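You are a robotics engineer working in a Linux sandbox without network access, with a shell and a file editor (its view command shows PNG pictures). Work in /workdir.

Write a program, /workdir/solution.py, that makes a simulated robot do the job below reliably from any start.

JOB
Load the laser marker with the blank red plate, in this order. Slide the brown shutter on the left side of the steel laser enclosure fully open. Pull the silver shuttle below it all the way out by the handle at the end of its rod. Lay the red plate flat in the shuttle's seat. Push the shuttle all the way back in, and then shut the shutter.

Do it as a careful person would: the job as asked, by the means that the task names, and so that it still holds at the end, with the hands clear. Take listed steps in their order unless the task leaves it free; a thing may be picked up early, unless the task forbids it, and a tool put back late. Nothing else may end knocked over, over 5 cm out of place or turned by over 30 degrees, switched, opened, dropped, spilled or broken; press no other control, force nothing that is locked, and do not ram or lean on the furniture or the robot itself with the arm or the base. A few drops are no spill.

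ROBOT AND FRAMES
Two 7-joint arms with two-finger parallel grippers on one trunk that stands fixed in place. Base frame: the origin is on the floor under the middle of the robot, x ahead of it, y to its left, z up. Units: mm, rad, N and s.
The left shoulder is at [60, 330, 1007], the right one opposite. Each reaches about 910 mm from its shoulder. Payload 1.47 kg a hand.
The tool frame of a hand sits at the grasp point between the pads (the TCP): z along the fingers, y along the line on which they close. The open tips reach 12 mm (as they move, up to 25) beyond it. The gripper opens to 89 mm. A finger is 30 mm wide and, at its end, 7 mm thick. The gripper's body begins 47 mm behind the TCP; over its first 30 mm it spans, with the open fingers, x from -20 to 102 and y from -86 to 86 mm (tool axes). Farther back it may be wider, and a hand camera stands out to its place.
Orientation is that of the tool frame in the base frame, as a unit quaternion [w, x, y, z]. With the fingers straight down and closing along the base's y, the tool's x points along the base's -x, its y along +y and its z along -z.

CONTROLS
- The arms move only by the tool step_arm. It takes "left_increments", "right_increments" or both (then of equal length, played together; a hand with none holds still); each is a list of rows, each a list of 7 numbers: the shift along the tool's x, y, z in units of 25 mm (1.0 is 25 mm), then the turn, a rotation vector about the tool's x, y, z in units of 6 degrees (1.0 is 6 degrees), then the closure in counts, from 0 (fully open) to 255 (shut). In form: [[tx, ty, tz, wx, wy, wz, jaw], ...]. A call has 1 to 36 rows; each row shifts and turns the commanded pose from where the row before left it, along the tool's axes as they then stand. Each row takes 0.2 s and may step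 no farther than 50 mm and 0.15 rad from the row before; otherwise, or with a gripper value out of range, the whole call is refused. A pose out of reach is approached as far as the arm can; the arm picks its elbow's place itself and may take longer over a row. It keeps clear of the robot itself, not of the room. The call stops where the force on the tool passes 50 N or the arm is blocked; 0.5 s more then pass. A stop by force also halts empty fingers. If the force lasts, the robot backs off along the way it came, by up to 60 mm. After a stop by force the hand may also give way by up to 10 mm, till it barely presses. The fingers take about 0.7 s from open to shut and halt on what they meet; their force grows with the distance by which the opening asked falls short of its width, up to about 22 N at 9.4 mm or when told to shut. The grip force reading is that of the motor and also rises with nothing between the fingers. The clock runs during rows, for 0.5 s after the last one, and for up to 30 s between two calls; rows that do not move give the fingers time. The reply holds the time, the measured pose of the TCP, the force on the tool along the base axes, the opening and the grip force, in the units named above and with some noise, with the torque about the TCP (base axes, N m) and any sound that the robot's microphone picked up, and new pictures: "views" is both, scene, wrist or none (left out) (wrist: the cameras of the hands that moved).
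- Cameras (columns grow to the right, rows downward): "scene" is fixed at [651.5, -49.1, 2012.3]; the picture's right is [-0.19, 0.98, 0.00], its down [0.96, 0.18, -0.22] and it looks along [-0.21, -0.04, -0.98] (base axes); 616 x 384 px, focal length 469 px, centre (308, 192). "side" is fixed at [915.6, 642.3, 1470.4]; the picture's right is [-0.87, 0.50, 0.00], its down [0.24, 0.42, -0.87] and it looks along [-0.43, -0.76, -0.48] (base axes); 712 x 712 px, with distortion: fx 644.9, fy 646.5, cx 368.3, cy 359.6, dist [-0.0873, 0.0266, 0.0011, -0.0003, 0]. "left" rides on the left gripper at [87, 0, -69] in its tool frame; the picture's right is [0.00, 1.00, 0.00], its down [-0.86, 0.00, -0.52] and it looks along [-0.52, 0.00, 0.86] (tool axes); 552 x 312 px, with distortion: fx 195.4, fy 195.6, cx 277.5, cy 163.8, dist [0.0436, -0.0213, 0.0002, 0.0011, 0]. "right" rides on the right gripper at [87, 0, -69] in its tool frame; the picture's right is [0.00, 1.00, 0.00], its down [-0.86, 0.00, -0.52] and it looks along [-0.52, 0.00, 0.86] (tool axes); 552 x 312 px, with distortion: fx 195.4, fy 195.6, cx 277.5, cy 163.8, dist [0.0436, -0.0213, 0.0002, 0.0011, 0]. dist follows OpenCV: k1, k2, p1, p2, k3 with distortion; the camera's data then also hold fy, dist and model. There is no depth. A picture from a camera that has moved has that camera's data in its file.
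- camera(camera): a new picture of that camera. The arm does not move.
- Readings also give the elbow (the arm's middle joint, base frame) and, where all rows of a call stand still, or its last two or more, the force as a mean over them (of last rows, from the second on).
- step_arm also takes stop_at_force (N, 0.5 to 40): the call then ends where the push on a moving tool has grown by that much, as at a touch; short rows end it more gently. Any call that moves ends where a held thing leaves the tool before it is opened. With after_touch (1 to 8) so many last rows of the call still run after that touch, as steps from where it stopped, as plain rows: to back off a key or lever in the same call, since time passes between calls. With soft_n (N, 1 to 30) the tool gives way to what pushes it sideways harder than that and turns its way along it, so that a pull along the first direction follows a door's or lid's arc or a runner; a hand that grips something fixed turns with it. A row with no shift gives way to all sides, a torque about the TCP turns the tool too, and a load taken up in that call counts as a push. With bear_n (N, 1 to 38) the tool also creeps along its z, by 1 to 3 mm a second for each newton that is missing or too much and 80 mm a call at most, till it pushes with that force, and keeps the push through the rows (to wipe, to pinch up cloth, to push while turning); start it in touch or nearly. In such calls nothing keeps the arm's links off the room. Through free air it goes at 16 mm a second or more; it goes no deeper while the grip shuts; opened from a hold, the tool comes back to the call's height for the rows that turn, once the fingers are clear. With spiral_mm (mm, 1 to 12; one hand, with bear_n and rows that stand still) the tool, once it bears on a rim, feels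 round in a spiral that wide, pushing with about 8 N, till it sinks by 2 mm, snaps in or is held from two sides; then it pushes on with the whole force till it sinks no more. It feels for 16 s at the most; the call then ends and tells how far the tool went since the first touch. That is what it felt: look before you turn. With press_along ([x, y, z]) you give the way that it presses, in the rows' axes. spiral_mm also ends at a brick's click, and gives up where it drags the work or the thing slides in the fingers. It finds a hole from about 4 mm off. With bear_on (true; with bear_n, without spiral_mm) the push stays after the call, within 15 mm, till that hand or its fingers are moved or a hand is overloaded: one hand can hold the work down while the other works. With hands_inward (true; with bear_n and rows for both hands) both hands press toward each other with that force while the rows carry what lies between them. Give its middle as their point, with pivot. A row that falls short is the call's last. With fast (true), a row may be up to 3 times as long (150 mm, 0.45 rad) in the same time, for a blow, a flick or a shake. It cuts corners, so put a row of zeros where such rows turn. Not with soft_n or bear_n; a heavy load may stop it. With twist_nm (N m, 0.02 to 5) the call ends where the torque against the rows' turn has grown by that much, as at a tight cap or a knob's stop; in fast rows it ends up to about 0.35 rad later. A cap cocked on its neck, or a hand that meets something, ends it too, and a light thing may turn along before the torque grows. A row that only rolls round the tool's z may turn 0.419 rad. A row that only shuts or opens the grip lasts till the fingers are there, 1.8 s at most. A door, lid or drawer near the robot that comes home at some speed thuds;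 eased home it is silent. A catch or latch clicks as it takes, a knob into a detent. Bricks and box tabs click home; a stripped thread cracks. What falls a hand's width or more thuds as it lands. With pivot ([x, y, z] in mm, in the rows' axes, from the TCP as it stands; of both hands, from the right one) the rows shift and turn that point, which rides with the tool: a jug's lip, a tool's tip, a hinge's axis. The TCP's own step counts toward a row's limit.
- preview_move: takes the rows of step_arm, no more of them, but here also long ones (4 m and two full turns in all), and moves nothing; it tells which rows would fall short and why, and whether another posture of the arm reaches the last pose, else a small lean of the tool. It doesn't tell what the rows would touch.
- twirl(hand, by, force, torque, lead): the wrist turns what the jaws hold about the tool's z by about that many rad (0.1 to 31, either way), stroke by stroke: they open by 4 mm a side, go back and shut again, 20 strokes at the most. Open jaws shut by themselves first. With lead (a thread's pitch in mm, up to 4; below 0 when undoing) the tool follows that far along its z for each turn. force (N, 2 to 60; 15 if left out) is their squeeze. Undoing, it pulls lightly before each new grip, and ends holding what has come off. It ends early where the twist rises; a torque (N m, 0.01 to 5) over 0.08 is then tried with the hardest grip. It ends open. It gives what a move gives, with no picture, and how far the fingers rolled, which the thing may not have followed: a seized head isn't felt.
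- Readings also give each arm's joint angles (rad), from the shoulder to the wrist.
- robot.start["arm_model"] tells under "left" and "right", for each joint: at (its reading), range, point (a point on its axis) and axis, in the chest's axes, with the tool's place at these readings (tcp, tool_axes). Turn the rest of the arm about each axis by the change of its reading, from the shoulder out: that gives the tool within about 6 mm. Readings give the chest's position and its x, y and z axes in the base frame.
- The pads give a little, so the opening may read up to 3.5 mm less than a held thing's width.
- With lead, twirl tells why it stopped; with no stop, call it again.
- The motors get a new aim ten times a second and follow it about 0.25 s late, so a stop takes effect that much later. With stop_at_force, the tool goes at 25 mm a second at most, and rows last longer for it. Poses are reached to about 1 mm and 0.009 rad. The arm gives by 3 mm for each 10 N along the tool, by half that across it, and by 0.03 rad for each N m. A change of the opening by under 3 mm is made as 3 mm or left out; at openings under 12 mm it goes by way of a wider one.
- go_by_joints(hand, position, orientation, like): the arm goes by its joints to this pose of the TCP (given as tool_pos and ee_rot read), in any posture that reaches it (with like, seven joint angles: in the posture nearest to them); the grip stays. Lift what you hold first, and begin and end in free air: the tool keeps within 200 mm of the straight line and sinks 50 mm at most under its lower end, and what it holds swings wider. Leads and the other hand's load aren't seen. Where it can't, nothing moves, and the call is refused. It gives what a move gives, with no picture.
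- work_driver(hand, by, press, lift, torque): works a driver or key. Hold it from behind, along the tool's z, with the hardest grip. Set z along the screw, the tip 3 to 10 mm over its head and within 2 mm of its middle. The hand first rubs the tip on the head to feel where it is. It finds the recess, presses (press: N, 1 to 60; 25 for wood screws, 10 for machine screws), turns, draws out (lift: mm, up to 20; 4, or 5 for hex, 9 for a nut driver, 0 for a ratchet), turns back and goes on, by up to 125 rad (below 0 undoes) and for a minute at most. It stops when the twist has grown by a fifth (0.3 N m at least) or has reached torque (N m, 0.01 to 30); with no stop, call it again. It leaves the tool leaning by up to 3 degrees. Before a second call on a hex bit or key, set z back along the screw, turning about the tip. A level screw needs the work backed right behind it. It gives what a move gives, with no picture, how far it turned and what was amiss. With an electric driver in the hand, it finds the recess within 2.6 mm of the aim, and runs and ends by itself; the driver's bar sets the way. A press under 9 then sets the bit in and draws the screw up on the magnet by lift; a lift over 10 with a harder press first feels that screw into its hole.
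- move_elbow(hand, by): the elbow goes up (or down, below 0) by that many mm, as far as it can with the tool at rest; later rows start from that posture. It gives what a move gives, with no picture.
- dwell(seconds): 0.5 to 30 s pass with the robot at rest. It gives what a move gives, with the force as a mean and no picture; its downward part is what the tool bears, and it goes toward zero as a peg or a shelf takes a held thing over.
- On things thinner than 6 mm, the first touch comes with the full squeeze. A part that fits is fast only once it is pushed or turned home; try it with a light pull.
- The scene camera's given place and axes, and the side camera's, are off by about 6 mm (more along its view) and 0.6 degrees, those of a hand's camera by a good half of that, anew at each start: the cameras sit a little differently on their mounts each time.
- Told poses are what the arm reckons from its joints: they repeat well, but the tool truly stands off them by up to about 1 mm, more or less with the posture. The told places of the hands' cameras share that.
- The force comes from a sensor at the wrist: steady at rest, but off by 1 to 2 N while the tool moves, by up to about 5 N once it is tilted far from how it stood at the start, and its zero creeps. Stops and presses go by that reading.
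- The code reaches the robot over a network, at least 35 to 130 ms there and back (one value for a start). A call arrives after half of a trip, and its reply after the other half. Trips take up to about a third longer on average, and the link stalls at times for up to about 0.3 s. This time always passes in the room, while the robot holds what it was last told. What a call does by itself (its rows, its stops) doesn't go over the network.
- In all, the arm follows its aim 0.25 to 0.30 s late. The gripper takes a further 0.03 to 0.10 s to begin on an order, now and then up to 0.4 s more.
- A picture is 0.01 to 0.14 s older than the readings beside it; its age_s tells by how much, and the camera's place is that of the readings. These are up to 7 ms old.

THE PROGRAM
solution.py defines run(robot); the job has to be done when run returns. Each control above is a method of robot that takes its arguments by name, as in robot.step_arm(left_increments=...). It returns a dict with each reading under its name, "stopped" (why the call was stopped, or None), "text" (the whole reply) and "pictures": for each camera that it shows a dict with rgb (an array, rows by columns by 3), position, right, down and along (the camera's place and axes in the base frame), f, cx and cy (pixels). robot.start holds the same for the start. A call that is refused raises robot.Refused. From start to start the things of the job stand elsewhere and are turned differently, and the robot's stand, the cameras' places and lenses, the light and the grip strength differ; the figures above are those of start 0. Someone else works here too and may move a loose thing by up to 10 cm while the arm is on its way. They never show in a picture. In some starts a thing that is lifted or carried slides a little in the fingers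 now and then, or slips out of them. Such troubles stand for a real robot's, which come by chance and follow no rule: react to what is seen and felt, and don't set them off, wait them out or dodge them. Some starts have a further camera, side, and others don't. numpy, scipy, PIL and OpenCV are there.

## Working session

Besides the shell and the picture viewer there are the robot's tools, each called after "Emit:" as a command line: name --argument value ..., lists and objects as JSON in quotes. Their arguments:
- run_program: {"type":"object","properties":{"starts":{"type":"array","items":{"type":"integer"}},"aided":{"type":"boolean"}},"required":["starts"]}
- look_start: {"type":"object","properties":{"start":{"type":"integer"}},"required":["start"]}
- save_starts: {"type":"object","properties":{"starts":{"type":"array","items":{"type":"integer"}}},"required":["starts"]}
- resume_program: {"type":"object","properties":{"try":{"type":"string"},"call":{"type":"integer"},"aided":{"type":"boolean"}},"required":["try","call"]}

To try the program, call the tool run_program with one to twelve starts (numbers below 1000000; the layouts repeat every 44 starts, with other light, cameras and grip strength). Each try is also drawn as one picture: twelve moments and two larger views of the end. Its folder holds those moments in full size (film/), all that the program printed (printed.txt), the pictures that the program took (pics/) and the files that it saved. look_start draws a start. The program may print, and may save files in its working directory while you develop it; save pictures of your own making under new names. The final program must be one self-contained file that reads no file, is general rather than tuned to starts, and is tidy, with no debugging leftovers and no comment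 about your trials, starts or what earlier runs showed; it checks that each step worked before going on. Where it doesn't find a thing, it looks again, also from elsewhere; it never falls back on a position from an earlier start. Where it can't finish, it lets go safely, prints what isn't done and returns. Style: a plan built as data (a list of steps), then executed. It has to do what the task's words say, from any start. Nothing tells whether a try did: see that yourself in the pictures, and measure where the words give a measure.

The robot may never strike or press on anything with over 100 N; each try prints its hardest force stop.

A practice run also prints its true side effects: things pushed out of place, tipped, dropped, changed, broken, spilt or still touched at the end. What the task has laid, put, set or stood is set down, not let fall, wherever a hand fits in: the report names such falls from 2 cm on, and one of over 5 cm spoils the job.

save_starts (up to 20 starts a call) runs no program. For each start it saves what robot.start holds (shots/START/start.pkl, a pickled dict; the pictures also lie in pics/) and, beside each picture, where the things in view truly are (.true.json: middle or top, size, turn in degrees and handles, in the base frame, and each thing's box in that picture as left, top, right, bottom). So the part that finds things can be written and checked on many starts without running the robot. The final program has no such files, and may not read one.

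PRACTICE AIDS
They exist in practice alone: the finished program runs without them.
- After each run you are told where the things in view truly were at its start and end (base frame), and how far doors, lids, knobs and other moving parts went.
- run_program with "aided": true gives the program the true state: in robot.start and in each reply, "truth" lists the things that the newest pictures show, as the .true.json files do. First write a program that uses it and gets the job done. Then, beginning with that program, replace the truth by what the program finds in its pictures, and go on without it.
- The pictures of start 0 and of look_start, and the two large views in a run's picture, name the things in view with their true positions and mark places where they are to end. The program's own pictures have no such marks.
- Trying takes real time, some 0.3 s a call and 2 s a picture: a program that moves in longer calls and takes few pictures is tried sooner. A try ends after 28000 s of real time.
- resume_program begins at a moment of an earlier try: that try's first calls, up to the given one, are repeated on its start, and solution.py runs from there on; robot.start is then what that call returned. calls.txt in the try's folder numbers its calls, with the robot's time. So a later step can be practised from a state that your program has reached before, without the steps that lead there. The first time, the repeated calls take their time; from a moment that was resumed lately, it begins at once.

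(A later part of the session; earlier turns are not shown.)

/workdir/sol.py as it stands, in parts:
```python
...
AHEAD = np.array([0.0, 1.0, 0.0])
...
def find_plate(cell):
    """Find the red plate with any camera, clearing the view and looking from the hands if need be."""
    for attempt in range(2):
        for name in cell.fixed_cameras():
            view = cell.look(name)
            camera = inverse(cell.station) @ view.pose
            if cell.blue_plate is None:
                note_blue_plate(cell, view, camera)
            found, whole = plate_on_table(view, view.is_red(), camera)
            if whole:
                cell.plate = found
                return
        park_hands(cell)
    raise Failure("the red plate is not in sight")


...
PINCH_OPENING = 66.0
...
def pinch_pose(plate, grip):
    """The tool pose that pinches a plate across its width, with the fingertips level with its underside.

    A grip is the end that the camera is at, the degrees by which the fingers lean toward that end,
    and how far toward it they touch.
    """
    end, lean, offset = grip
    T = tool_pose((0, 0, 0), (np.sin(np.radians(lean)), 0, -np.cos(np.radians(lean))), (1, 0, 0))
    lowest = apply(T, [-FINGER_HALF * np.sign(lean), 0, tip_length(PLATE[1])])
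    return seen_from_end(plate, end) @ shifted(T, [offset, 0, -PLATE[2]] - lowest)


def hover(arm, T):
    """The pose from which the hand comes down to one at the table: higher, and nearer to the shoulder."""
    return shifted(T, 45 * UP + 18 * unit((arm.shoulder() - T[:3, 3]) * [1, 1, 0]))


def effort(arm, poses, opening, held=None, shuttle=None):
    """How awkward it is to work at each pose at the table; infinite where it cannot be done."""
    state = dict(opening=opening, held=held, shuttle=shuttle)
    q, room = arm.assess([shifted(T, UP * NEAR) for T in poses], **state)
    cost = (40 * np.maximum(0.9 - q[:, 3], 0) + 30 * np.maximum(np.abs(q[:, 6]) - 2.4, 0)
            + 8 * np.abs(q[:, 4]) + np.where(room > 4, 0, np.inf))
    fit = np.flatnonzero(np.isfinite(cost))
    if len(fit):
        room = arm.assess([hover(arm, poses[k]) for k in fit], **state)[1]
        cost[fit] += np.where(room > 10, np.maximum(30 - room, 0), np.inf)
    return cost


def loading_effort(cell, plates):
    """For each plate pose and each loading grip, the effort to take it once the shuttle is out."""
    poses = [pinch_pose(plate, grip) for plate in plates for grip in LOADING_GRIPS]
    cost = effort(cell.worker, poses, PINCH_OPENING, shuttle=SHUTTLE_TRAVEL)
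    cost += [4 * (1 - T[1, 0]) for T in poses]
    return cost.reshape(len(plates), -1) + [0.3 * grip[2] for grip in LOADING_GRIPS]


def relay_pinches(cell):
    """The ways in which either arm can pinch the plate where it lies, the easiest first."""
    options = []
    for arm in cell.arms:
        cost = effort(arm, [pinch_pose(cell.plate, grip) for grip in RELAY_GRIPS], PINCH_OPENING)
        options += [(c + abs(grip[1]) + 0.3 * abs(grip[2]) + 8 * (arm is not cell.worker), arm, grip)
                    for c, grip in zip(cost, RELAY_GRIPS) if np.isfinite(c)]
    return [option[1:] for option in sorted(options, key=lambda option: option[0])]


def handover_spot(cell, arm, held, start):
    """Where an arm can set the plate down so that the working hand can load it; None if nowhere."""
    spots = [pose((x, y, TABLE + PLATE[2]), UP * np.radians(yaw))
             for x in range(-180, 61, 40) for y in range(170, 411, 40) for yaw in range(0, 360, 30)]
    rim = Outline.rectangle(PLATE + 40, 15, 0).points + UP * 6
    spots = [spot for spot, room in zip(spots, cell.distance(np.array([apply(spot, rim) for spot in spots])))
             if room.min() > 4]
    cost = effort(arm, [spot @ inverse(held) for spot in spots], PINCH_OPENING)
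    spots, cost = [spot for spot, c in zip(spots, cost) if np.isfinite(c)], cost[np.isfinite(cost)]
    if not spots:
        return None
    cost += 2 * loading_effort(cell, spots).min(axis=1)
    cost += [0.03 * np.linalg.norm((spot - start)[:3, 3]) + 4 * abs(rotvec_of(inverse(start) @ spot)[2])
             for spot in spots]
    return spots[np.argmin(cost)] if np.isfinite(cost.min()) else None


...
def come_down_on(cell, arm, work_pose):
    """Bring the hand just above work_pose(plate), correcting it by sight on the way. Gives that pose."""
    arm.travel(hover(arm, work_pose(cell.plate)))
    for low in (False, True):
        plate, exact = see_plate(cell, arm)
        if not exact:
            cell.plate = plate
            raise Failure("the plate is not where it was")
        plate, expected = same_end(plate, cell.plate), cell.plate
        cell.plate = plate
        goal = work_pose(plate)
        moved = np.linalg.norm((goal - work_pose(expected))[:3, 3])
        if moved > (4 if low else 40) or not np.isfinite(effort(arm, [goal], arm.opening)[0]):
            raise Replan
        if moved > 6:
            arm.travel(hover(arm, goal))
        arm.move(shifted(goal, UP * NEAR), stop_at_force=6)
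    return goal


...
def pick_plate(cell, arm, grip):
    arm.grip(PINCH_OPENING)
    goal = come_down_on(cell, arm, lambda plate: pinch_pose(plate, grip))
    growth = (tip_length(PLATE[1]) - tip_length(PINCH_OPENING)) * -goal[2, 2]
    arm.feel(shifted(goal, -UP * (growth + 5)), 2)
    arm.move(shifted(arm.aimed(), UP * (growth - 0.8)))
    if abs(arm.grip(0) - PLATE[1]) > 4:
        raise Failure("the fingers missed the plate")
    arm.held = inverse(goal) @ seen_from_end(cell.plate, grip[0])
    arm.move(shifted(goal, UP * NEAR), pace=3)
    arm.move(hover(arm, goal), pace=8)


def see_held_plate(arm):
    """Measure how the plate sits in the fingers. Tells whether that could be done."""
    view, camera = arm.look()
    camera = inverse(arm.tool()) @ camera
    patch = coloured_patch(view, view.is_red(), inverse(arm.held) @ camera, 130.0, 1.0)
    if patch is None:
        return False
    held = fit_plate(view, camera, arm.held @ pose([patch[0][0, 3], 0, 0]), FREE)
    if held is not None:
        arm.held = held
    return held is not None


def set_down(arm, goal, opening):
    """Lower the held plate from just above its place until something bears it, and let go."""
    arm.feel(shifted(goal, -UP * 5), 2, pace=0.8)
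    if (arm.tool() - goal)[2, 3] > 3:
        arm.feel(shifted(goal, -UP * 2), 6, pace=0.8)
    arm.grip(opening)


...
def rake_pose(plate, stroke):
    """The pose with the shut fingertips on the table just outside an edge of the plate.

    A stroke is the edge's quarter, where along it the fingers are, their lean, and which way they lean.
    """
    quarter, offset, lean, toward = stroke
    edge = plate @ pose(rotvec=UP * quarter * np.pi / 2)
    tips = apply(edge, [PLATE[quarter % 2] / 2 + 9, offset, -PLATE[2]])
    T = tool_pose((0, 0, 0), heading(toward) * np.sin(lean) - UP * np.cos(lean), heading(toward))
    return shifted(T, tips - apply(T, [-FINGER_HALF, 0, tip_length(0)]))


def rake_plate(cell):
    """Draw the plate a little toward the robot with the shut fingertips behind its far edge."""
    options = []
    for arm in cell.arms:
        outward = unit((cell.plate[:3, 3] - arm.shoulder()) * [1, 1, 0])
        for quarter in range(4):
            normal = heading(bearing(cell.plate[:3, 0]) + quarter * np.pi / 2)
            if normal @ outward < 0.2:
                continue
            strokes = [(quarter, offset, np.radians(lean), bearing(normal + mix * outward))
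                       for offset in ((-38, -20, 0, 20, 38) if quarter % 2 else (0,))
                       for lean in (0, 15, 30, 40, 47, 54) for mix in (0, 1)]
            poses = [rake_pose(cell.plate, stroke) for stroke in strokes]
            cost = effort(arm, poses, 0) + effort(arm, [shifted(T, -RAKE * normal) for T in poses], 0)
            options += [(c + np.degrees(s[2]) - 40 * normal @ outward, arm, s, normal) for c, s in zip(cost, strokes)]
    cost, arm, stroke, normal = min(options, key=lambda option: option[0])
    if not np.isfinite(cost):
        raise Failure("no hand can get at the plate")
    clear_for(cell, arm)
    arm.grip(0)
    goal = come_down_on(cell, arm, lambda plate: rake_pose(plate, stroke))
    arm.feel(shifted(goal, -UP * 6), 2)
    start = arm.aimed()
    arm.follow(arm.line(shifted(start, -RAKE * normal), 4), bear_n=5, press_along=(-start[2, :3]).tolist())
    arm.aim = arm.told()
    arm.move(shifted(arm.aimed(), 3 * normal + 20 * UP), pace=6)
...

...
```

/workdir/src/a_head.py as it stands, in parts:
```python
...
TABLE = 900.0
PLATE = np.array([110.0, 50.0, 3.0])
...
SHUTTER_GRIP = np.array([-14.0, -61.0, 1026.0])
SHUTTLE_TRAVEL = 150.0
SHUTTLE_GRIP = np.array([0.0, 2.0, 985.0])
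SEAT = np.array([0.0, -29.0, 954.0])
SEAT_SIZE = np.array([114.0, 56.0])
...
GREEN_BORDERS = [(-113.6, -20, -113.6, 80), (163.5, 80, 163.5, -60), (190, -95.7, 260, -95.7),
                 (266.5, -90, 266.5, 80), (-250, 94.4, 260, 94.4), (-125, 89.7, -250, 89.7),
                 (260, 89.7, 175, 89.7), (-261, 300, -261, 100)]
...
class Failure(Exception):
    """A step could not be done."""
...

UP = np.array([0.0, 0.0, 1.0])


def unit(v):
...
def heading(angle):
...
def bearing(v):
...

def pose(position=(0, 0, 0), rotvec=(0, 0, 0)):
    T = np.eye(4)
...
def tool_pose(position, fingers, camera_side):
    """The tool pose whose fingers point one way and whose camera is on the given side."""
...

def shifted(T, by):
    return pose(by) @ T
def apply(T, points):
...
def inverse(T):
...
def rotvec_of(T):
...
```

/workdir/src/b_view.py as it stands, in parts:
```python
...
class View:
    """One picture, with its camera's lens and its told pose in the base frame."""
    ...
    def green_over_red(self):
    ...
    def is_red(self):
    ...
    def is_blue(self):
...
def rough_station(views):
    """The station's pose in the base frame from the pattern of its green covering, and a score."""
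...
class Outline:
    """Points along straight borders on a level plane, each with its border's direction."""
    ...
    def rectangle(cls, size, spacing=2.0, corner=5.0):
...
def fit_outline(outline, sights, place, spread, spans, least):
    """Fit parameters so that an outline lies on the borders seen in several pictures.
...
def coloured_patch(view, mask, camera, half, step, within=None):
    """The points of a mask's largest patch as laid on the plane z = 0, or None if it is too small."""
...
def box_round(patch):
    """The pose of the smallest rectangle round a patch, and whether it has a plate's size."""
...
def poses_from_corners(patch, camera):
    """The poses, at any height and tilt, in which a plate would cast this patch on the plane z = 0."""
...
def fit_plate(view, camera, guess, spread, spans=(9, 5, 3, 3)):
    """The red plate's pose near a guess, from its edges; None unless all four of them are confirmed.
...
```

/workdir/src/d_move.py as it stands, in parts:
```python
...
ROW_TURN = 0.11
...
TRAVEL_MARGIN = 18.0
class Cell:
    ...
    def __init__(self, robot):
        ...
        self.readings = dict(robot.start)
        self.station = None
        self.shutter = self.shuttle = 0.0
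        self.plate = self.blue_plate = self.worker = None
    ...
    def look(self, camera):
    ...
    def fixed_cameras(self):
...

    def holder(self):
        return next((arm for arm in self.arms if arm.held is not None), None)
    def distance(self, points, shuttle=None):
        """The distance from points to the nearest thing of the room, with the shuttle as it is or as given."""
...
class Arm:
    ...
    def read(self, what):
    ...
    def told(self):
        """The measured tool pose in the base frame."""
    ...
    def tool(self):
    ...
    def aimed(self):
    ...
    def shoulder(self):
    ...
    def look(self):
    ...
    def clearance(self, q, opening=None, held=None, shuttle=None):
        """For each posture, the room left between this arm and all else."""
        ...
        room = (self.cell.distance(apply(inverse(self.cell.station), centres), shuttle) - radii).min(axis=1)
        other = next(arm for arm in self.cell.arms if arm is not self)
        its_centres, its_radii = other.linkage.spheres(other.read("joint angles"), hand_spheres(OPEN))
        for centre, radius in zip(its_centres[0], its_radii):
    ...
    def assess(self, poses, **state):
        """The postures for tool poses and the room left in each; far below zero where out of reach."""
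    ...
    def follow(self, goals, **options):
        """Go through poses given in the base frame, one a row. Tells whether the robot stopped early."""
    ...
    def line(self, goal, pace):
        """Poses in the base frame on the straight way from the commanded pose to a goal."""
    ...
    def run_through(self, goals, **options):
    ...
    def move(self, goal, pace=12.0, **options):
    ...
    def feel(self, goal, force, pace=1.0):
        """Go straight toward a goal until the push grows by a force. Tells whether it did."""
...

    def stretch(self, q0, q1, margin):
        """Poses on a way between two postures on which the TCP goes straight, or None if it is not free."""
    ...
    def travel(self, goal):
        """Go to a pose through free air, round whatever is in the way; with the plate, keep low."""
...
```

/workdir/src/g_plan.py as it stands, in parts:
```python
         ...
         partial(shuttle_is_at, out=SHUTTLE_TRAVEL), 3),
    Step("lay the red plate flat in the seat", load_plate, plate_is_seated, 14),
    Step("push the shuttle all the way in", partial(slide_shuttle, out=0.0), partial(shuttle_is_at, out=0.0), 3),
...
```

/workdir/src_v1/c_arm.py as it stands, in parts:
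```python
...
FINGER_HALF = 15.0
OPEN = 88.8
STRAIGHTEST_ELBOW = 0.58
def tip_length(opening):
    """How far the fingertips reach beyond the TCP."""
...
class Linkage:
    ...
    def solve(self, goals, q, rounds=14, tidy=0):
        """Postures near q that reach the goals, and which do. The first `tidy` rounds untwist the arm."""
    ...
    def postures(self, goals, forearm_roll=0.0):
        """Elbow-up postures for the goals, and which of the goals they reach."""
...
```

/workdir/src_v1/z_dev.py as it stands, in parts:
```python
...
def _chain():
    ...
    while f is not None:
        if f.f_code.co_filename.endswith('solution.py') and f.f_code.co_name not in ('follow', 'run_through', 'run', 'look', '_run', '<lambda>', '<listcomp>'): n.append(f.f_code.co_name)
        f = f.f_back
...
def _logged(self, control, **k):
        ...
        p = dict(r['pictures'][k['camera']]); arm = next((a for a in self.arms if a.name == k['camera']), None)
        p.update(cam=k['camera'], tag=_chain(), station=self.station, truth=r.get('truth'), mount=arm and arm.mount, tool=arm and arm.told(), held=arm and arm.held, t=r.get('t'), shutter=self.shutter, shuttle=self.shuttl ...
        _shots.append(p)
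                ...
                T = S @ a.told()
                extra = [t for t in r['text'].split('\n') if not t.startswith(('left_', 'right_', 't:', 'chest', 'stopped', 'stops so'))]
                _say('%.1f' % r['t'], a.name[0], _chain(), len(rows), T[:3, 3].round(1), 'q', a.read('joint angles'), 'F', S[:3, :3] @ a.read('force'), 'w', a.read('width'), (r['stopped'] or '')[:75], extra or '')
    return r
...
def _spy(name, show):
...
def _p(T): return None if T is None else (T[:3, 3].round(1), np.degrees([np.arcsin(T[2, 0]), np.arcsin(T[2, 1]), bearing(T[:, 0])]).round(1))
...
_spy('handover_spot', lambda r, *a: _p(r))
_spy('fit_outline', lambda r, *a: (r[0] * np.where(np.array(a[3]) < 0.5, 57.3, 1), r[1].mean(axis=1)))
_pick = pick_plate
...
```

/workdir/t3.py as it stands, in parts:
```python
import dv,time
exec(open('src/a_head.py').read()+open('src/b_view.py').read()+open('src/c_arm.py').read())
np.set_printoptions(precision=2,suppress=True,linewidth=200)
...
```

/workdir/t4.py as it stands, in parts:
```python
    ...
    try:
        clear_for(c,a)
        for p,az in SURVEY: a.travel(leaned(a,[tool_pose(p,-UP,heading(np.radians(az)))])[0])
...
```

```bash
cd /workdir && python3 - <<'E'
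def sub(path, old, new, count=1):
    s=open(path).read(); assert old in s, (path, old); open(path,'w').write(s.replace(old,new,count))
sub('src/d_move.py','''    def stretch(self, q0''','''    def withdraw(self, shifts):
        """Shift the hand by the first of these shifts that leaves it about as much room as any."""
        goals = np.array([shifted(self.aimed(), shift * share) for shift in shifts for share in np.arange(1, 7) / 6])
        here = np.tile(self.read("joint angles"), (len(goals), 1))
        q, reached = self.linkage.solve(self.cell.station @ goals, here)
        room = np.where(reached, np.minimum(self.clearance(q), 10), -100).reshape(len(shifts), -1)
        score = room.min(axis=1) + room.mean(axis=1)
        self.move(shifted(self.aimed(), shifts[np.argmax(score > score.max() - 1)]), pace=8, stop_at_force=10)

    def stretch(self, q0''')
sub('src/d_move.py','''    def holder(self):''','''    def other(self, arm):
        return self.arms[1 - self.arms.index(arm)]

    def holder(self):''')
sub('src/d_move.py','''        other = next(arm for arm in self.cell.arms if arm is not self)
''','''        other = self.cell.other(self)
''')
sub('src/d_move.py','''        self.station = None
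''','''        self.views = [View(picture) for picture in robot.start["pictures"].values()]
        self.station = self.seat = None
        self.measured = False
''')
sub('src/a_head.py','''def shifted(T, by):''','''AHEAD_PLACEHOLDER''')
s=open('src/a_head.py').read().replace('AHEAD_PLACEHOLDER','def shifted(T, by):').replace('UP = np.array([0.0, 0.0, 1.0])\n','UP = np.array([0.0, 0.0, 1.0])\nAHEAD = np.array([0.0, 1.0, 0.0])\n')
s=s.replace('''def pose(position''','''COMPASS = [heading(angle) for angle in np.arange(8) * np.pi / 4]


def pose(position''')
open('src/a_head.py','w').write(s)
E
cat > src/e_station.py <<'E'
# ---------------------------------------------------------------- getting clear

def park(arm):
    """Take a hand high up and out to its own side."""
    side = 1 if arm.name == "left" else -1
    ways = [heading(side * np.radians(angle)) for angle in (50, 30, 70, 10, 90)]
    spots = [arm.linkage.shoulder + 270 * way + 290 * UP for way in ways]
    poses = [inverse(arm.cell.station) @ tool_pose(spot, -UP, heading(bearing(way) + np.pi / 2))
             for spot, way in zip(spots, ways)]
    if min(np.linalg.norm((arm.tool() - T)[:3, 3]) for T in poses) > 20:
        arm.travel(poses[np.argmax(np.minimum(arm.assess(poses)[1], 70))])


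def make_way_for(arm):
    park(arm.cell.other(arm))


def park_hands(cell):
    for arm in cell.arms:
        park(arm)


def hands_are_clear(cell):
    return all(arm.clearance(arm.read("joint angles"))[0] > TRAVEL_MARGIN for arm in cell.arms)


def back_off(cell):
    """Draw the hands back from whatever they are close to, letting go of all but the plate."""
    for arm in cell.arms if cell.station is not None else []:
        if arm.clearance(arm.read("joint angles"))[0] < 12:
            if arm.held is None and arm.opening == 0 and arm.read("width") > 5:
                arm.grip(min(arm.read("width") + 14, OPEN))
            back = -arm.aimed()[:3, 2]
            arm.withdraw([40 * back] + [30 * back + 30 * way for way in COMPASS])


# ---------------------------------------------------------------- finding the station

SURVEY = [((-140, 150, 1130), 90), ((-130, 50, 1060), 150), ((-80, 40, 1040), 30), ((-70, 40, 1030), 90)]


def leaned(arm, poses, pivots=None):
    """The poses, tipped about the station's y axis as little as the arm's reach asks for."""
    pivots = [T[:3, 3] for T in poses] if pivots is None else pivots
    outward = AHEAD * np.sign(arm.shoulder()[0])
    for angle in np.radians([0, 2, 4, 6, 8, 11, 14, 18, 23, 30]):
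        tipped = [pose(p, outward * angle) @ shifted(T, -p) for T, p in zip(poses, pivots)]
        q, reached = arm.linkage.postures(arm.cell.station @ np.array(tipped))
        if reached.all() and q[:, 3].min() > STRAIGHTEST_ELBOW + 0.06:
            return tipped
    raise Failure(f"the {arm.name} arm does not reach far enough")


def glance_round(cell):
    """Pictures from all cameras, and from the hands' again after they have rolled a little."""
    views = [cell.look(name) for name in cell.fixed_cameras()]
    for arm in cell.arms:
        views.append(cell.look(arm.name))
        roll = -np.sign(arm.read("joint angles")[6]) * arm.linkage.sense
        arm.run_through([arm.aim @ pose(rotvec=UP * roll * ROW_TURN * k) for k in range(1, 8)])
        views.append(cell.look(arm.name))
    return views


def spot_station(cell):
    """Find the station to a few centimetres, and choose the arm that works it."""
    for _ in range(3):
        station, score = rough_station(cell.views)
        if score > 0.62:
            cell.station = station
            cell.worker = min(cell.arms, key=lambda arm: np.linalg.norm(arm.shoulder()[:2]))
            return
        cell.views += glance_round(cell)
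    raise Failure("the laser marker is not in sight")


def survey_station(cell):
    """Measure the station's place, and how the working hand's camera sits, from several close views."""
    arm = cell.worker
    outline = Outline(GREEN_BORDERS, TABLE, 4.0)
    spread = [20, 20, 0.03] + [3] * 3 + [0.006] * 3
    sights = []

    def place(x, view):
        return inverse(view.pose @ pose(x[3:6], x[6:])) @ cell.station @ pose([x[0], x[1], 0], UP * x[2])

    for position, azimuth in SURVEY:
        arm.travel(leaned(arm, [tool_pose(position, -UP, heading(np.radians(azimuth)))])[0])
        view = cell.look(arm.name)
        cell.views.append(view)
        if not sights:
            closer = rough_station([view])[0]
            change = inverse(cell.station) @ closer
            if np.linalg.norm(change[:3, 3]) < 60 and np.linalg.norm(rotvec_of(change)) < 0.1:
                cell.station = closer
        spans = (8, 4, 4) if sights else (20, 10, 5, 4)
        sights.append((view, view.green_over_red()))
        x, confirmed = fit_outline(outline, sights, place, spread, spans, 3.0)
        if confirmed[0].mean() < 0.4:
            raise Failure("the borders of the covering do not show where they should")
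        cell.station = cell.station @ pose([x[0], x[1], 0], UP * x[2])
        arm.mount = pose(x[3:6], x[6:])
    cell.measured = confirmed.mean() > 0.35


def find_station(cell):
    spot_station(cell)
    make_way_for(cell.worker)
    survey_station(cell)


def station_is_measured(cell):
    return cell.measured


# ---------------------------------------------------------------- shutter and shuttle

SHUTTER_HAND = tool_pose(SHUTTER_GRIP, heading(np.radians(-40)), AHEAD)
SHUTTLE_HAND = tool_pose(SHUTTLE_GRIP, (0, -0.12, -1), AHEAD)
SEAT_VIEW = tool_pose((0, 12, 1000), -UP, AHEAD)
HANDLE_OPENING = 46.0
HANDLE_WIDTH = (17.0, 27.0)


def holds_handle(arm):
    return HANDLE_WIDTH[0] < arm.read("width") < HANDLE_WIDTH[1]


def take_handle(arm, grip, stand_off):
    make_way_for(arm)
    arm.grip(HANDLE_OPENING)
    arm.travel(stand_off)
    arm.move(grip, stop_at_force=8)
    arm.grip(0)
    if not holds_handle(arm):
        raise Failure("the handle is not between the fingers")


def slide_to_stop(arm, grip, way, end):
    """Move a held handle along its way until it meets its stop near `end`. Gives how far along it is."""
    for force in (12, 20):
        arm.feel(shifted(grip, way * end), force, pace=10)
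        along = (arm.tool() - grip)[:3, 3] @ way
        if abs(along - end) < 12:
            break
    if not holds_handle(arm):
        raise Failure("the handle left the fingers")
    return along


def slide_shutter(cell, height):
    arm = cell.worker
    sense = 1 if height else -1
    grip = shifted(SHUTTER_HAND, UP * cell.shutter)
    back = -50 * SHUTTER_HAND[:3, 2] + 10 * UP
    take_handle(arm, grip, shifted(grip, back))
    along = slide_to_stop(arm, SHUTTER_HAND, UP, height + 8 * sense)
    arrived = sense * (along - height) > -3
    if height and not arrived:
        arm.feel(shifted(SHUTTER_HAND, -8 * UP), 8, pace=10)
    cell.shutter = height if arrived else max((arm.tool() - SHUTTER_HAND)[2, 3], 0.0)
    arm.grip(HANDLE_OPENING)
    arm.move(shifted(arm.aimed(), back))
    if not arrived:
        raise Failure(f"the shutter stuck {abs(along - height):.0f} mm before its stop")


def shutter_is_at(cell, height):
    view, camera = cell.worker.look()
    return cell.shutter == height


def slide_shuttle(cell, out):
    arm = cell.worker
    sense = 1 if out else -1
    inward = np.array([0.0, 45.0 * sense, 26.0])
    home = leaned(arm, [SHUTTLE_HAND, shifted(SHUTTLE_HAND, AHEAD * (SHUTTLE_TRAVEL + 9))])[0]
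    grip = shifted(home, AHEAD * cell.shuttle)
    take_handle(arm, grip, shifted(grip, inward))
    along = slide_to_stop(arm, home, AHEAD, out + 9 * sense)
    arrived = sense * (along - out) > -4
    cell.shuttle = out if arrived else along
    arm.grip(HANDLE_OPENING)
    arm.move(shifted(arm.aimed(), inward * [1, -1, 1]))
    if not arrived:
        raise Failure(f"the shuttle stuck {abs(along - out):.0f} mm before its stop")


def view_seat(cell):
    """A picture of the drawn-out seat from close above it."""
    arm = cell.worker
    arm.grip(PINCH_OPENING)
    goal = leaned(arm, [SEAT_VIEW])[0]
    if np.linalg.norm((arm.tool() - goal)[:3, 3]) > 30:
        arm.travel(shifted(goal, [0, 15, 15]))
    arm.move(goal, stop_at_force=8)
    return arm.look()


def shuttle_is_at(cell, out):
    view, camera = view_seat(cell) if out else cell.worker.look()
    cell.seat = pose(SEAT + UP * PLATE[2], UP * np.pi / 2)
    return cell.shuttle == out


E
cat > src/f_plate.py <<'E'
# ---------------------------------------------------------------- finding the plates

BENCH = (-440, 300, -100, 640)
SEARCH = [(-60, 200, TABLE), (-60, 420, TABLE), (0, 20, TABLE), (150, 250, TABLE), (-260, 100, TABLE)]
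ON_TABLE = pose(UP * (TABLE + PLATE[2]))
FLAT = [10, 10, 0.01, 1e-4, 1e-4, 0.2]
FREE = [10, 10, 6, 0.1, 0.1, 0.2]


def patch_on_table(view, mask, camera, within=BENCH):
    return coloured_patch(view, mask, inverse(ON_TABLE) @ camera, 640.0, 2.0, within)


def note_blue_plate(cell, view, camera):
    patch = patch_on_table(view, view.is_blue(), camera, (-130, 280, 90, 635))
    if patch is not None and box_round(patch)[1]:
        cell.blue_plate = ON_TABLE @ box_round(patch)[0]


def see_plate(cell, arm):
    """Look for the red plate from where the hand is. Gives its pose if all of it shows, else None."""
    view, camera = arm.look()
    note_blue_plate(cell, view, camera)
    patch = patch_on_table(view, view.is_red(), camera)
    if patch is None:
        return None
    rough, whole = box_round(patch)
    cell.plate_hint = (ON_TABLE @ rough)[:3, 3]
    guesses = [(rough, FLAT)] * whole + [(T, FREE) for T in poses_from_corners(patch, inverse(ON_TABLE) @ camera)]
    for guess, spread in guesses:
        plate = fit_plate(view, camera, ON_TABLE @ guess, spread)
        if plate is not None:
            return plate
    return None


def viewpoints(cell, target):
    """Arms and tool poses from which a hand's camera has a clear view of a point, the nearest first."""
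    options = []
    for arm in cell.arms:
        outward = unit((target - arm.shoulder()) * [1, 1, 0])
        poses = [tool_pose(target, lean * outward - UP, side) @ pose((-15, 0, -distance))
                 for lean in (0, 0.35, 0.8) for distance in (120, 200) for side in COMPASS]
        q, room = arm.assess(poses, opening=OPEN)
        for T, posture in zip(np.array(poses)[room > 20], q[room > 20]):
            sight_line = np.linspace(apply(T, CAMERA), target, 12)[:8]
            cost = np.abs(posture - arm.read("joint angles")).max() + 4 * (1 + T[2, 2]) + (T[2, 3] - TABLE) / 200
            options.append((cost + 3 * (cell.distance(sight_line).min() < 20), arm, T))
    return [option[1:] for option in sorted(options, key=lambda option: option[0])]


def examine(cell, target, side=None):
    """Look for the plate at a point with a hand's camera, from another side than the given one."""
    for arm, T in viewpoints(cell, target):
        if side is None or T[:3, 0] @ side < 0.5:
            make_way_for(arm)
            arm.grip(OPEN)
            arm.travel(T)
            cell.plate = see_plate(cell, arm)
            return T[:3, 0]
    return None


def find_plate(cell):
    """Find the red plate: near where it was last seen, with the fixed cameras, or by searching the bench."""
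    for name in cell.fixed_cameras() if cell.plate_hint is None else []:
        view = cell.look(name)
        camera = inverse(cell.station) @ view.pose
        if cell.blue_plate is None:
            note_blue_plate(cell, view, camera)
        patch = patch_on_table(view, view.is_red(), camera)
        if patch is not None:
            rough, whole = box_round(patch)
            rough = ON_TABLE @ rough
            if whole and cell.distance(apply(rough, Outline.rectangle(PLATE).points + 5 * UP)).min() > 0:
                cell.plate = rough
                return
            cell.plate_hint = rough[:3, 3]
    for target in [cell.plate_hint] * (cell.plate_hint is not None) + SEARCH:
        side = None
        for _ in range(3):
            cell.plate_hint = None
            side = examine(cell, np.array(target, float), side)
            if cell.plate is not None:
                return
            if cell.plate_hint is None:
                break
            target = cell.plate_hint
    cell.plate_hint = None
    raise Failure("the red plate is not in sight")


# ---------------------------------------------------------------- handling the plate

NEAR = 8.0
RAKE = 60.0
LOADING_GRIPS = [(end, 0, offset) for end in (1, -1) for offset in (22, 32)]
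RELAY_GRIPS = [(end, lean, offset) for end in (1, -1) for lean in (0, -10, 10, -20, 20, 30, 40, 50)
               for offset in (0, -18, 18, -32, 32)]


def seen_from_end(plate, end):
    return plate if end > 0 else plate @ pose(rotvec=UP * np.pi)


def pinch_pose(plate, grip):
    """The tool pose that pinches a plate across its width, with the fingertips level with its underside.

    A grip is the end that the camera is at, the degrees by which the fingers lean toward that end,
    and how far toward it they touch.
    """
    end, lean, offset = grip
    T = tool_pose((0, 0, 0), (np.sin(np.radians(lean)), 0, -np.cos(np.radians(lean))), (1, 0, 0))
    lowest = apply(T, [-FINGER_HALF * np.sign(lean), 0, tip_length(PLATE[1])])
    return seen_from_end(plate, end) @ shifted(T, [offset, 0, -PLATE[2]] - lowest)


def hover(arm, T):
    """The pose from which the hand comes down to one at the table: higher, and nearer to the shoulder."""
    return shifted(T, 45 * UP + 18 * unit((arm.shoulder() - T[:3, 3]) * [1, 1, 0]))


def effort(arm, poses, opening, held=None, shuttle=None):
    """How awkward it is to work at each pose at the table; infinite where it cannot be done."""
    state = dict(opening=opening, held=held, shuttle=shuttle)
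    q, room = arm.assess([shifted(T, UP * NEAR) for T in poses], **state)
    cost = (40 * np.maximum(0.9 - q[:, 3], 0) + 30 * np.maximum(np.abs(q[:, 6]) - 2.4, 0)
            + 8 * np.abs(q[:, 4]) + np.where(room > 4, 0, np.inf))
    fit = np.flatnonzero(np.isfinite(cost))
    if len(fit):
        room = arm.assess([hover(arm, poses[k]) for k in fit], **state)[1]
        cost[fit] += np.where(room > 10, np.maximum(30 - room, 0), np.inf)
    return cost


def loading_effort(cell, plates):
    """For each plate pose and each loading grip, the effort to take it once the shuttle is out."""
    poses = [pinch_pose(plate, grip) for plate in plates for grip in LOADING_GRIPS]
    cost = effort(cell.worker, poses, PINCH_OPENING, shuttle=SHUTTLE_TRAVEL)
    cost += [4 * (1 - T[1, 0]) for T in poses]
    return cost.reshape(len(plates), -1) + [0.3 * grip[2] for grip in LOADING_GRIPS]


def plate_is_in_reach(cell):
    return cell.plate is not None and np.isfinite(loading_effort(cell, [cell.plate]).min())


def relay_pinches(cell):
    """The ways in which either arm can pinch the plate where it lies, the easiest first."""
    options = []
    for arm in cell.arms:
        cost = effort(arm, [pinch_pose(cell.plate, grip) for grip in RELAY_GRIPS], PINCH_OPENING)
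        options += [(c + abs(grip[1]) + 0.3 * abs(grip[2]) + 8 * (arm is not cell.worker), arm, grip)
                    for c, grip in zip(cost, RELAY_GRIPS) if np.isfinite(c)]
    return [option[1:] for option in sorted(options, key=lambda option: option[0])]


def handover_spot(cell, arm, held, start):
    """Where an arm can set the plate down so that the working hand can load it; None if nowhere."""
    spots = [pose((x, y, TABLE + PLATE[2]), UP * np.radians(yaw))
             for x in range(-180, 61, 40) for y in range(170, 411, 40) for yaw in range(0, 360, 30)]
    rim = Outline.rectangle(PLATE + 40, 15, 0).points + UP * 6
    spots = [spot for spot, room in zip(spots, cell.distance(np.array([apply(spot, rim) for spot in spots])))
             if room.min() > 4]
    cost = effort(arm, [spot @ inverse(held) for spot in spots], PINCH_OPENING)
    spots, cost = [spot for spot, c in zip(spots, cost) if np.isfinite(c)], cost[np.isfinite(cost)]
    if not spots:
        return None
    cost += 2 * loading_effort(cell, spots).min(axis=1)
    cost += [0.03 * np.linalg.norm((spot - start)[:3, 3]) + 4 * abs(rotvec_of(inverse(start) @ spot)[2])
             for spot in spots]
    return spots[np.argmin(cost)] if np.isfinite(cost.min()) else None


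def come_down_on(cell, arm, work_pose):
    """Bring the hand just above work_pose(plate), correcting it by sight on the way. Gives that pose."""
    make_way_for(arm)
    arm.travel(hover(arm, work_pose(cell.plate)))
    for leeway in (40, 4):
        expected, cell.plate_hint = cell.plate, cell.plate[:3, 3]
        cell.plate = see_plate(cell, arm)
        if cell.plate is None:
            raise Failure("the plate is not where it was")
        cell.plate = seen_from_end(cell.plate, cell.plate[:3, 0] @ expected[:3, 0])
        goal = work_pose(cell.plate)
        moved = np.linalg.norm((goal - work_pose(expected))[:3, 3])
        if moved > leeway or not np.isfinite(effort(arm, [goal], arm.opening)[0]):
            raise Failure(f"the plate lies {moved:.0f} mm from where it was expected")
        if moved > 6:
            arm.travel(hover(arm, goal))
        arm.move(shifted(goal, UP * NEAR), stop_at_force=6)
    return goal


def pick_plate(cell, arm, grip):
    arm.grip(PINCH_OPENING)
    goal = come_down_on(cell, arm, lambda plate: pinch_pose(plate, grip))
    growth = (tip_length(PLATE[1]) - tip_length(PINCH_OPENING)) * -goal[2, 2]
    arm.feel(shifted(goal, -UP * (growth + 5)), 2)
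    arm.move(shifted(arm.aimed(), UP * (growth - 0.8)))
    plate, cell.plate = cell.plate, None
    if abs(arm.grip(0) - PLATE[1]) > 4:
        raise Failure("the fingers missed the plate")
    arm.held = inverse(goal) @ seen_from_end(plate, grip[0])
    arm.move(shifted(goal, UP * NEAR), pace=3)
    arm.withdraw([(hover(arm, goal) - arm.aimed())[:3, 3]] + [14 * UP + 80 * way for way in COMPASS])
    see_held_plate(arm)


def see_held_plate(arm):
    """Measure how the plate sits in the fingers."""
    view, camera = arm.look()
    camera = inverse(arm.tool()) @ camera
    patch = coloured_patch(view, view.is_red(), inverse(arm.held) @ camera, 200.0, 1.0)
    if patch is not None:
        slid = pose([box_round(patch)[0][0, 3], 0, 0])
        for guess in [slid] + poses_from_corners(patch, inverse(arm.held) @ camera):
            held = fit_plate(view, camera, arm.held @ guess, FREE)
            if held is not None:
                arm.held = seen_from_end(held, held[:3, 0] @ arm.held[:3, 0])
                return True
    return False


def set_down(arm, goal, opening):
    """Lower the held plate from just above its place until something bears it, and let go."""
    arm.feel(shifted(goal, -UP * 5), 2, pace=0.8)
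    if (arm.tool() - goal)[2, 3] > 3:
        arm.feel(shifted(goal, -UP * 2), 6, pace=0.8)
    arm.cell.plate_hint = (arm.tool() @ arm.held)[:3, 3]
    arm.grip(opening)
    arm.move(shifted(arm.aimed(), UP * NEAR), pace=4)


def put_plate_aside(cell):
    """If a hand holds the plate, set it down on the table within the working hand's reach."""
    arm = cell.holder()
    if arm is None:
        return
    spot = handover_spot(cell, arm, arm.held, arm.tool() @ arm.held)
    if spot is None:
        raise Failure("there is no place to set the plate down")
    arm.travel(hover(arm, spot @ inverse(arm.held)))
    see_held_plate(arm)
    goal = spot @ inverse(arm.held)
    arm.move(shifted(goal, UP * NEAR), stop_at_force=8)
    set_down(arm, goal, PINCH_OPENING)
    arm.move(hover(arm, goal))
    cell.plate = see_plate(cell, arm)


def rake_pose(plate, stroke):
    """The pose with the shut fingertips on the table just outside an edge of the plate.

    A stroke is the edge's quarter, where along it the fingers are, their lean, and which way they lean.
    """
    quarter, offset, lean, toward = stroke
    edge = plate @ pose(rotvec=UP * quarter * np.pi / 2)
    tips = apply(edge, [PLATE[quarter % 2] / 2 + 9, offset, -PLATE[2]])
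    T = tool_pose((0, 0, 0), heading(toward) * np.sin(lean) - UP * np.cos(lean), heading(toward))
    return shifted(T, tips - apply(T, [-FINGER_HALF, 0, tip_length(0)]))


def rake_plate(cell):
    """Draw the plate a little toward the robot with the shut fingertips behind its far edge."""
    options = []
    for arm in cell.arms:
        outward = unit((cell.plate[:3, 3] - arm.shoulder()) * [1, 1, 0])
        for quarter in range(4):
            normal = heading(bearing(cell.plate[:3, 0]) + quarter * np.pi / 2)
            if normal @ outward < 0.2:
                continue
            strokes = [(quarter, offset, np.radians(lean), bearing(normal + mix * outward))
                       for offset in ((-38, -20, 0, 20, 38) if quarter % 2 else (0,))
                       for lean in (0, 15, 30, 40, 47, 54) for mix in (0, 1)]
            poses = [rake_pose(cell.plate, stroke) for stroke in strokes]
            cost = effort(arm, poses, 0) + effort(arm, [shifted(T, -RAKE * normal) for T in poses], 0)
            options += [(c + np.degrees(s[2]) - 40 * normal @ outward, arm, s, normal) for c, s in zip(cost, strokes)]
    cost, arm, stroke, normal = min(options, key=lambda option: option[0])
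    if not np.isfinite(cost):
        cell.plate_hint, cell.plate = cell.plate[:3, 3], None
        raise Failure("no hand can get at the plate")
    arm.grip(0)
    goal = come_down_on(cell, arm, lambda plate: rake_pose(plate, stroke))
    arm.feel(shifted(goal, -UP * 6), 2)
    start, cell.plate = arm.aimed(), None
    arm.follow(arm.line(shifted(start, -RAKE * normal), 4), bear_n=5, press_along=(-start[2, :3]).tolist())
    arm.aim = arm.told()
    arm.move(shifted(arm.aimed(), 3 * normal + 20 * UP), pace=6)
    arm.move(shifted(arm.aimed(), 25 * UP))
    cell.plate = see_plate(cell, arm)


def bring_plate_near(cell):
    """Unless the working hand can take the plate where it lies, move it toward where it can."""
    put_plate_aside(cell)
    if cell.plate is None:
        find_plate(cell)
    if plate_is_in_reach(cell) or lies_in_seat(cell):
        return
    for arm, grip in relay_pinches(cell)[:6]:
        start = seen_from_end(cell.plate, grip[0])
        if handover_spot(cell, arm, inverse(pinch_pose(cell.plate, grip)) @ start, start) is not None:
            pick_plate(cell, arm, grip)
            put_plate_aside(cell)
            return
    rake_plate(cell)


# ---------------------------------------------------------------- laying the plate in the seat

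def lies_in_seat(cell):
    if cell.plate is None or cell.seat is None:
        return False
    corners = apply(inverse(cell.seat) @ cell.plate, Outline.rectangle(PLATE, 200, 0).points)
    return bool((np.abs(corners) < [*(SEAT_SIZE / 2 + 0.8), 3.0]).all())


def seat_poses(cell):
    """Tool poses that bring the held plate down to the seat from in front of it, to 6 mm above it."""
    arm = cell.worker
    ups = np.array([[0, 28, 28], [0, 10, 10], [0, 0, 6]])
    return leaned(arm, [shifted(cell.seat @ inverse(arm.held), up) for up in ups], cell.seat[:3, 3] + ups)


def lay_plate(cell):
    arm = cell.worker
    arm.travel(seat_poses(cell)[0])
    see_held_plate(arm)
    arm.move(seat_poses(cell)[1], stop_at_force=5)
    arm.move(seat_poses(cell)[2], pace=4, stop_at_force=5)
    for _ in range(3):
        see_held_plate(arm)
        miss = (seat_poses(cell)[2] - arm.tool())[:3, 3] * [1, 1, 0]
        if np.linalg.norm(miss) < 0.7:
            break
        arm.move(shifted(arm.aimed(), miss))
    set_down(arm, shifted(arm.aimed(), -UP * 6), 61)


def load_plate(cell):
    arm = cell.worker
    if arm.held is None:
        bring_plate_near(cell)
        if lies_in_seat(cell) or not plate_is_in_reach(cell):
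            return
        pick_plate(cell, arm, LOADING_GRIPS[np.argmin(loading_effort(cell, [cell.plate])[0])])
    lay_plate(cell)
    view, camera = view_seat(cell)
    cell.plate = fit_plate(view, camera, cell.seat, FREE)


E
sed -i 's/plate_is_seated, 14/lies_in_seat, 14/' src/g_plan.py
sed -i 's/^OPEN = 88.8/CAMERA = np.array([87.0, 0.0, -69.0])\nOPEN = 88.8\nPINCH_OPENING = 66.0/' src/c_arm.py
python3 - <<'E'
s=open('/workdir/src/z_dev.py').read()
s=s.replace("'stops so'))]","'stops so')) and 'joints allow' not in t]")
s=s.replace("'w', a.read('width'),","'w', a.read('width'), 'room %.0f' % (a.clearance(a.read('joint angles'))[0] if self.station is not None else 0),")
s=s.replace("'<lambda>', '<listcomp>')","'<lambda>', '<listcomp>', 'attempt', 'carry_out', 'act_and_check', 'g')")
s=s.replace("shuttle=self.shuttle)","shuttle=self.shuttle, seat=self.seat)")
s=s.replace("_spy('fit_outline'","_spy('poses_from_corners', lambda r, *a: [_p(T) for T in r])\n_spy('fit_outline'")
open('/workdir/src/z_dev.py','w').write(s)
E
./build.sh && sed -i 's/clear_for(c,a)/make_way_for(a)/' t4.py && python3 t4.py 2 5 27
```

```text
2 37 0.6s 14 [ 0.49 -0.22  0.07  2.35 -1.73  1.3   0.59] 0
5 36 0.9s inf [('right', (-1, 20, -18))] (array([-100.,  210.]), 30) [ 0.45  0.07 -0.02  2.04 -1.81  1.2   0.59] 8
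27 36 1.1s inf [('right', (1, -10, -32))] (array([ 60., 170.]), 60) [-0.99 -0.82 -0.12  2.76 -2.3   0.57  0.72] -0
```

Emit:
run_program --starts '[5,0,6,4,27,1]' --aided true

```text
start 5: the program ran to its end; ended at 178 s after 96 calls; force stops 0; side effects: none; picture: runs/010_start5/film.png
truly, at the start (base frame, mm): laser shutter middle [714.0, -331.0, 999.0], slid to -0.0 (shut 0.0, open 100.0); marking shuttle middle [711.0, -384.0, 948.0], slid to 0.0 (shut 0.0, open 150.0); blank plate middle [792.0, -60.0, 901.0], turned -149.0 degrees; blank plate middle [664.0, 190.0, 901.0], turned -90.0 degrees
truly, at the end (base frame, mm): laser shutter middle [714.0, -331.0, 999.0], slid to -0.0 (shut 0.0, open 100.0); marking shuttle middle [711.0, -384.0, 948.0], slid to 0.0 (shut 0.0, open 150.0); blank plate middle [709.0, -419.0, 955.0], turned -90.0 degrees
truly, parts that move: laser shutter slides from 0 (shut) to 100 (open) mm: -0 at the start, -0 to 100 on the way, -0 at the end; marking shuttle slides from 0 (shut) to 150 (open) mm: 0 at the start, 0 to 150 on the way, 0 at the end
find the laser marker
have the red plate within reach
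slide the shutter fully open
pull the shuttle all the way out
lay the red plate flat in the seat
push the shuttle all the way in
shut the shutter
take the hands clear
The laser marker is loaded.

start 0: the program ran to its end; ended at 190 s after 110 calls; force stops 0; side effects: none; picture: runs/010_start0/film.png
truly, at the start (base frame, mm): laser shutter middle [664.0, -281.0, 999.0], slid to -0.0 (shut 0.0, open 100.0); marking shuttle middle [661.0, -334.0, 948.0], slid to 0.0 (shut 0.0, open 150.0); blank plate middle [668.0, 234.0, 901.0], turned 51.0 degrees
truly, at the end (base frame, mm): laser shutter middle [664.0, -281.0, 999.0], slid to -0.0 (shut 0.0, open 100.0); marking shuttle middle [661.0, -334.0, 948.0], slid to 0.0 (shut 0.0, open 150.0); blank plate middle [480.0, -18.0, 901.0], turned -30.0 degrees
truly, parts that move: laser shutter slides from 0 (shut) to 100 (open) mm: -0 at the start, -0 to -0 on the way, -0 at the end; marking shuttle slides from 0 (shut) to 150 (open) mm: 0 at the start, 0 to 0 on the way, 0 at the end
find the laser marker
have the red plate within reach
  the fingers missed the plate
  the left arm met something on its way
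  the fingers missed the plate
  the left arm met something on its way
  the plate lies 56 mm from where it was expected
  the plate lies 101 mm from where it was expected
  the plate lies 123 mm from where it was expected
  the plate lies 49 mm from where it was expected
  the plate is not where it was
  the plate lies 57 mm from where it was expected
  the plate lies 101 mm from where it was expected
  the plate lies 122 mm from where it was expected
Not done: have the red plate within reach; slide the shutter fully open; pull the shuttle all the way out; lay the red plate flat in the seat; push the shuttle all the way in; shut the shutter; take the hands clear

start 6: the program ran to its end; ended at 69 s after 46 calls; force stops 0; side effects: none; picture: runs/010_start6/film.png
truly, at the start (base frame, mm): laser shutter middle [714.0, -331.0, 999.0], slid to -0.0 (shut 0.0, open 100.0); marking shuttle middle [711.0, -384.0, 948.0], slid to 0.0 (shut 0.0, open 150.0); blank plate middle [892.0, 73.0, 901.0], turned -92.0 degrees; blank plate middle [672.0, 190.0, 901.0], turned -90.0 degrees
truly, at the end (base frame, mm): laser shutter middle [714.0, -331.0, 999.0], slid to -0.0 (shut 0.0, open 100.0); marking shuttle middle [711.0, -384.0, 948.0], slid to 0.0 (shut 0.0, open 150.0); blank plate middle [892.0, 73.0, 901.0], turned -92.0 degrees
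truly, parts that move: laser shutter slides from 0 (shut) to 100 (open) mm: -0 at the start, -0 to -0 on the way, -0 at the end; marking shuttle slides from 0 (shut) to 150 (open) mm: 0 at the start, 0 to 0 on the way, 0 at the end
find the laser marker
have the red plate within reach
  no hand can get at the plate
  no hand can get at the plate
  no hand can get at the plate
  no hand can get at the plate
  no hand can get at the plate
  no hand can get at the plate
  no hand can get at the plate
  no hand can get at the plate
  no hand can get at the plate
  no hand can get at the plate
  no hand can get at the plate
  no hand can get at the plate
Not done: have the red plate within reach; slide the shutter fully open; pull the shuttle all the way out; lay the red plate flat in the seat; push the shuttle all the way in; shut the shutter; take the hands clear

start 4: the program ran to its end; ended at 176 s after 97 calls; force stops 0; side effects: none; picture: runs/010_start4/film.png
truly, at the start (base frame, mm): laser shutter middle [564.0, -381.0, 999.0], slid to -0.0 (shut 0.0, open 100.0); marking shuttle middle [561.0, -434.0, 948.0], slid to 0.0 (shut 0.0, open 150.0); blank plate middle [759.0, 29.0, 901.0], turned -79.0 degrees; electric screwdriver middle [825.0, -69.0, 1102.0], turned -90.0 degrees; blank plate middle [560.0, 260.0, 901.0], turned -90.0 degrees
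truly, at the end (base frame, mm): laser shutter middle [564.0, -381.0, 999.0], slid to -0.0 (shut 0.0, open 100.0); marking shuttle middle [561.0, -434.0, 948.0], slid to 0.0 (shut 0.0, open 150.0); blank plate middle [779.0, 28.0, 901.0], turned -91.0 degrees
truly, parts that move: laser shutter slides from 0 (shut) to 100 (open) mm: -0 at the start, -0 to -0 on the way, -0 at the end; marking shuttle slides from 0 (shut) to 150 (open) mm: 0 at the start, 0 to 0 on the way, 0 at the end
find the laser marker
have the red plate within reach
  the fingers missed the plate
  the left arm met something on its way
  the plate lies 38 mm from where it was expected
  the plate lies 17 mm from where it was expected
  the plate is not where it was
  the plate lies 34 mm from where it was expected
  the plate lies 16 mm from where it was expected
  the plate is not where it was
  the plate is not where it was
  the plate lies 33 mm from where it was expected
  the plate lies 16 mm from where it was expected
  the plate is not where it was
  the plate is not where it was
Not done: have the red plate within reach; slide the shutter fully open; pull the shuttle all the way out; lay the red plate flat in the seat; push the shuttle all the way in; shut the shutter; take the hands clear

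start 27: the program ran to its end; ended at 134 s after 95 calls; force stops 0; side effects: none; picture: runs/010_start27/film.png
truly, at the start (base frame, mm): laser shutter middle [201.0, -810.0, 999.0], slid to -0.0 (shut 0.0, open 100.0); marking shuttle middle [161.0, -845.0, 948.0], slid to 0.0 (shut 0.0, open 150.0); blank plate middle [488.0, -751.0, 901.0], turned -36.0 degrees
truly, at the end (base frame, mm): laser shutter middle [201.0, -810.0, 999.0], slid to -0.0 (shut 0.0, open 100.0); marking shuttle middle [161.0, -845.0, 948.0], slid to 0.0 (shut 0.0, open 150.0); blank plate middle [488.0, -751.0, 901.0], turned -36.0 degrees
truly, parts that move: laser shutter slides from 0 (shut) to 100 (open) mm: -0 at the start, -0 to -0 on the way, -0 at the end; marking shuttle slides from 0 (shut) to 150 (open) mm: 0 at the start, 0 to 0 on the way, 0 at the end
find the laser marker
have the red plate within reach
  the plate is not where it was
  the plate is not where it was
  the plate is not where it was
  the plate is not where it was
  the plate is not where it was
  the plate is not where it was
  the plate is not where it was
  the plate is not where it was
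  the plate is not where it was
  the plate is not where it was
  the plate is not where it was
  the plate is not where it was
Not done: have the red plate within reach; slide the shutter fully open; pull the shuttle all the way out; lay the red plate flat in the seat; push the shuttle all the way in; shut the shutter; take the hands clear

start 1: the program ran to its end; ended at 169 s after 82 calls; force stops 0; side effects: none; picture: runs/010_start1/film.png
truly, at the start (base frame, mm): laser shutter middle [614.0, -431.0, 999.0], slid to -0.0 (shut 0.0, open 100.0); marking shuttle middle [611.0, -484.0, 948.0], slid to 0.0 (shut 0.0, open 150.0); blank plate middle [524.0, 12.0, 901.0], turned 15.0 degrees; blank plate middle [610.0, 23.0, 901.0], turned -90.0 degrees; electric screwdriver middle [875.0, -119.0, 1102.0], turned -90.0 degrees
truly, at the end (base frame, mm): laser shutter middle [614.0, -431.0, 999.0], slid to -0.0 (shut 0.0, open 100.0); marking shuttle middle [611.0, -484.0, 948.0], slid to -0.0 (shut 0.0, open 150.0); blank plate middle [610.0, -519.0, 955.0], turned 90.0 degrees
truly, parts that move: laser shutter slides from 0 (shut) to 100 (open) mm: -0 at the start, -0 to 100 on the way, -0 at the end; marking shuttle slides from 0 (shut) to 150 (open) mm: 0 at the start, 0 to 150 on the way, -0 at the end
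find the laser marker
have the red plate within reach
slide the shutter fully open
pull the shuttle all the way out
lay the red plate flat in the seat
push the shuttle all the way in
shut the shutter
take the hands clear
The laser marker is loaded.
```

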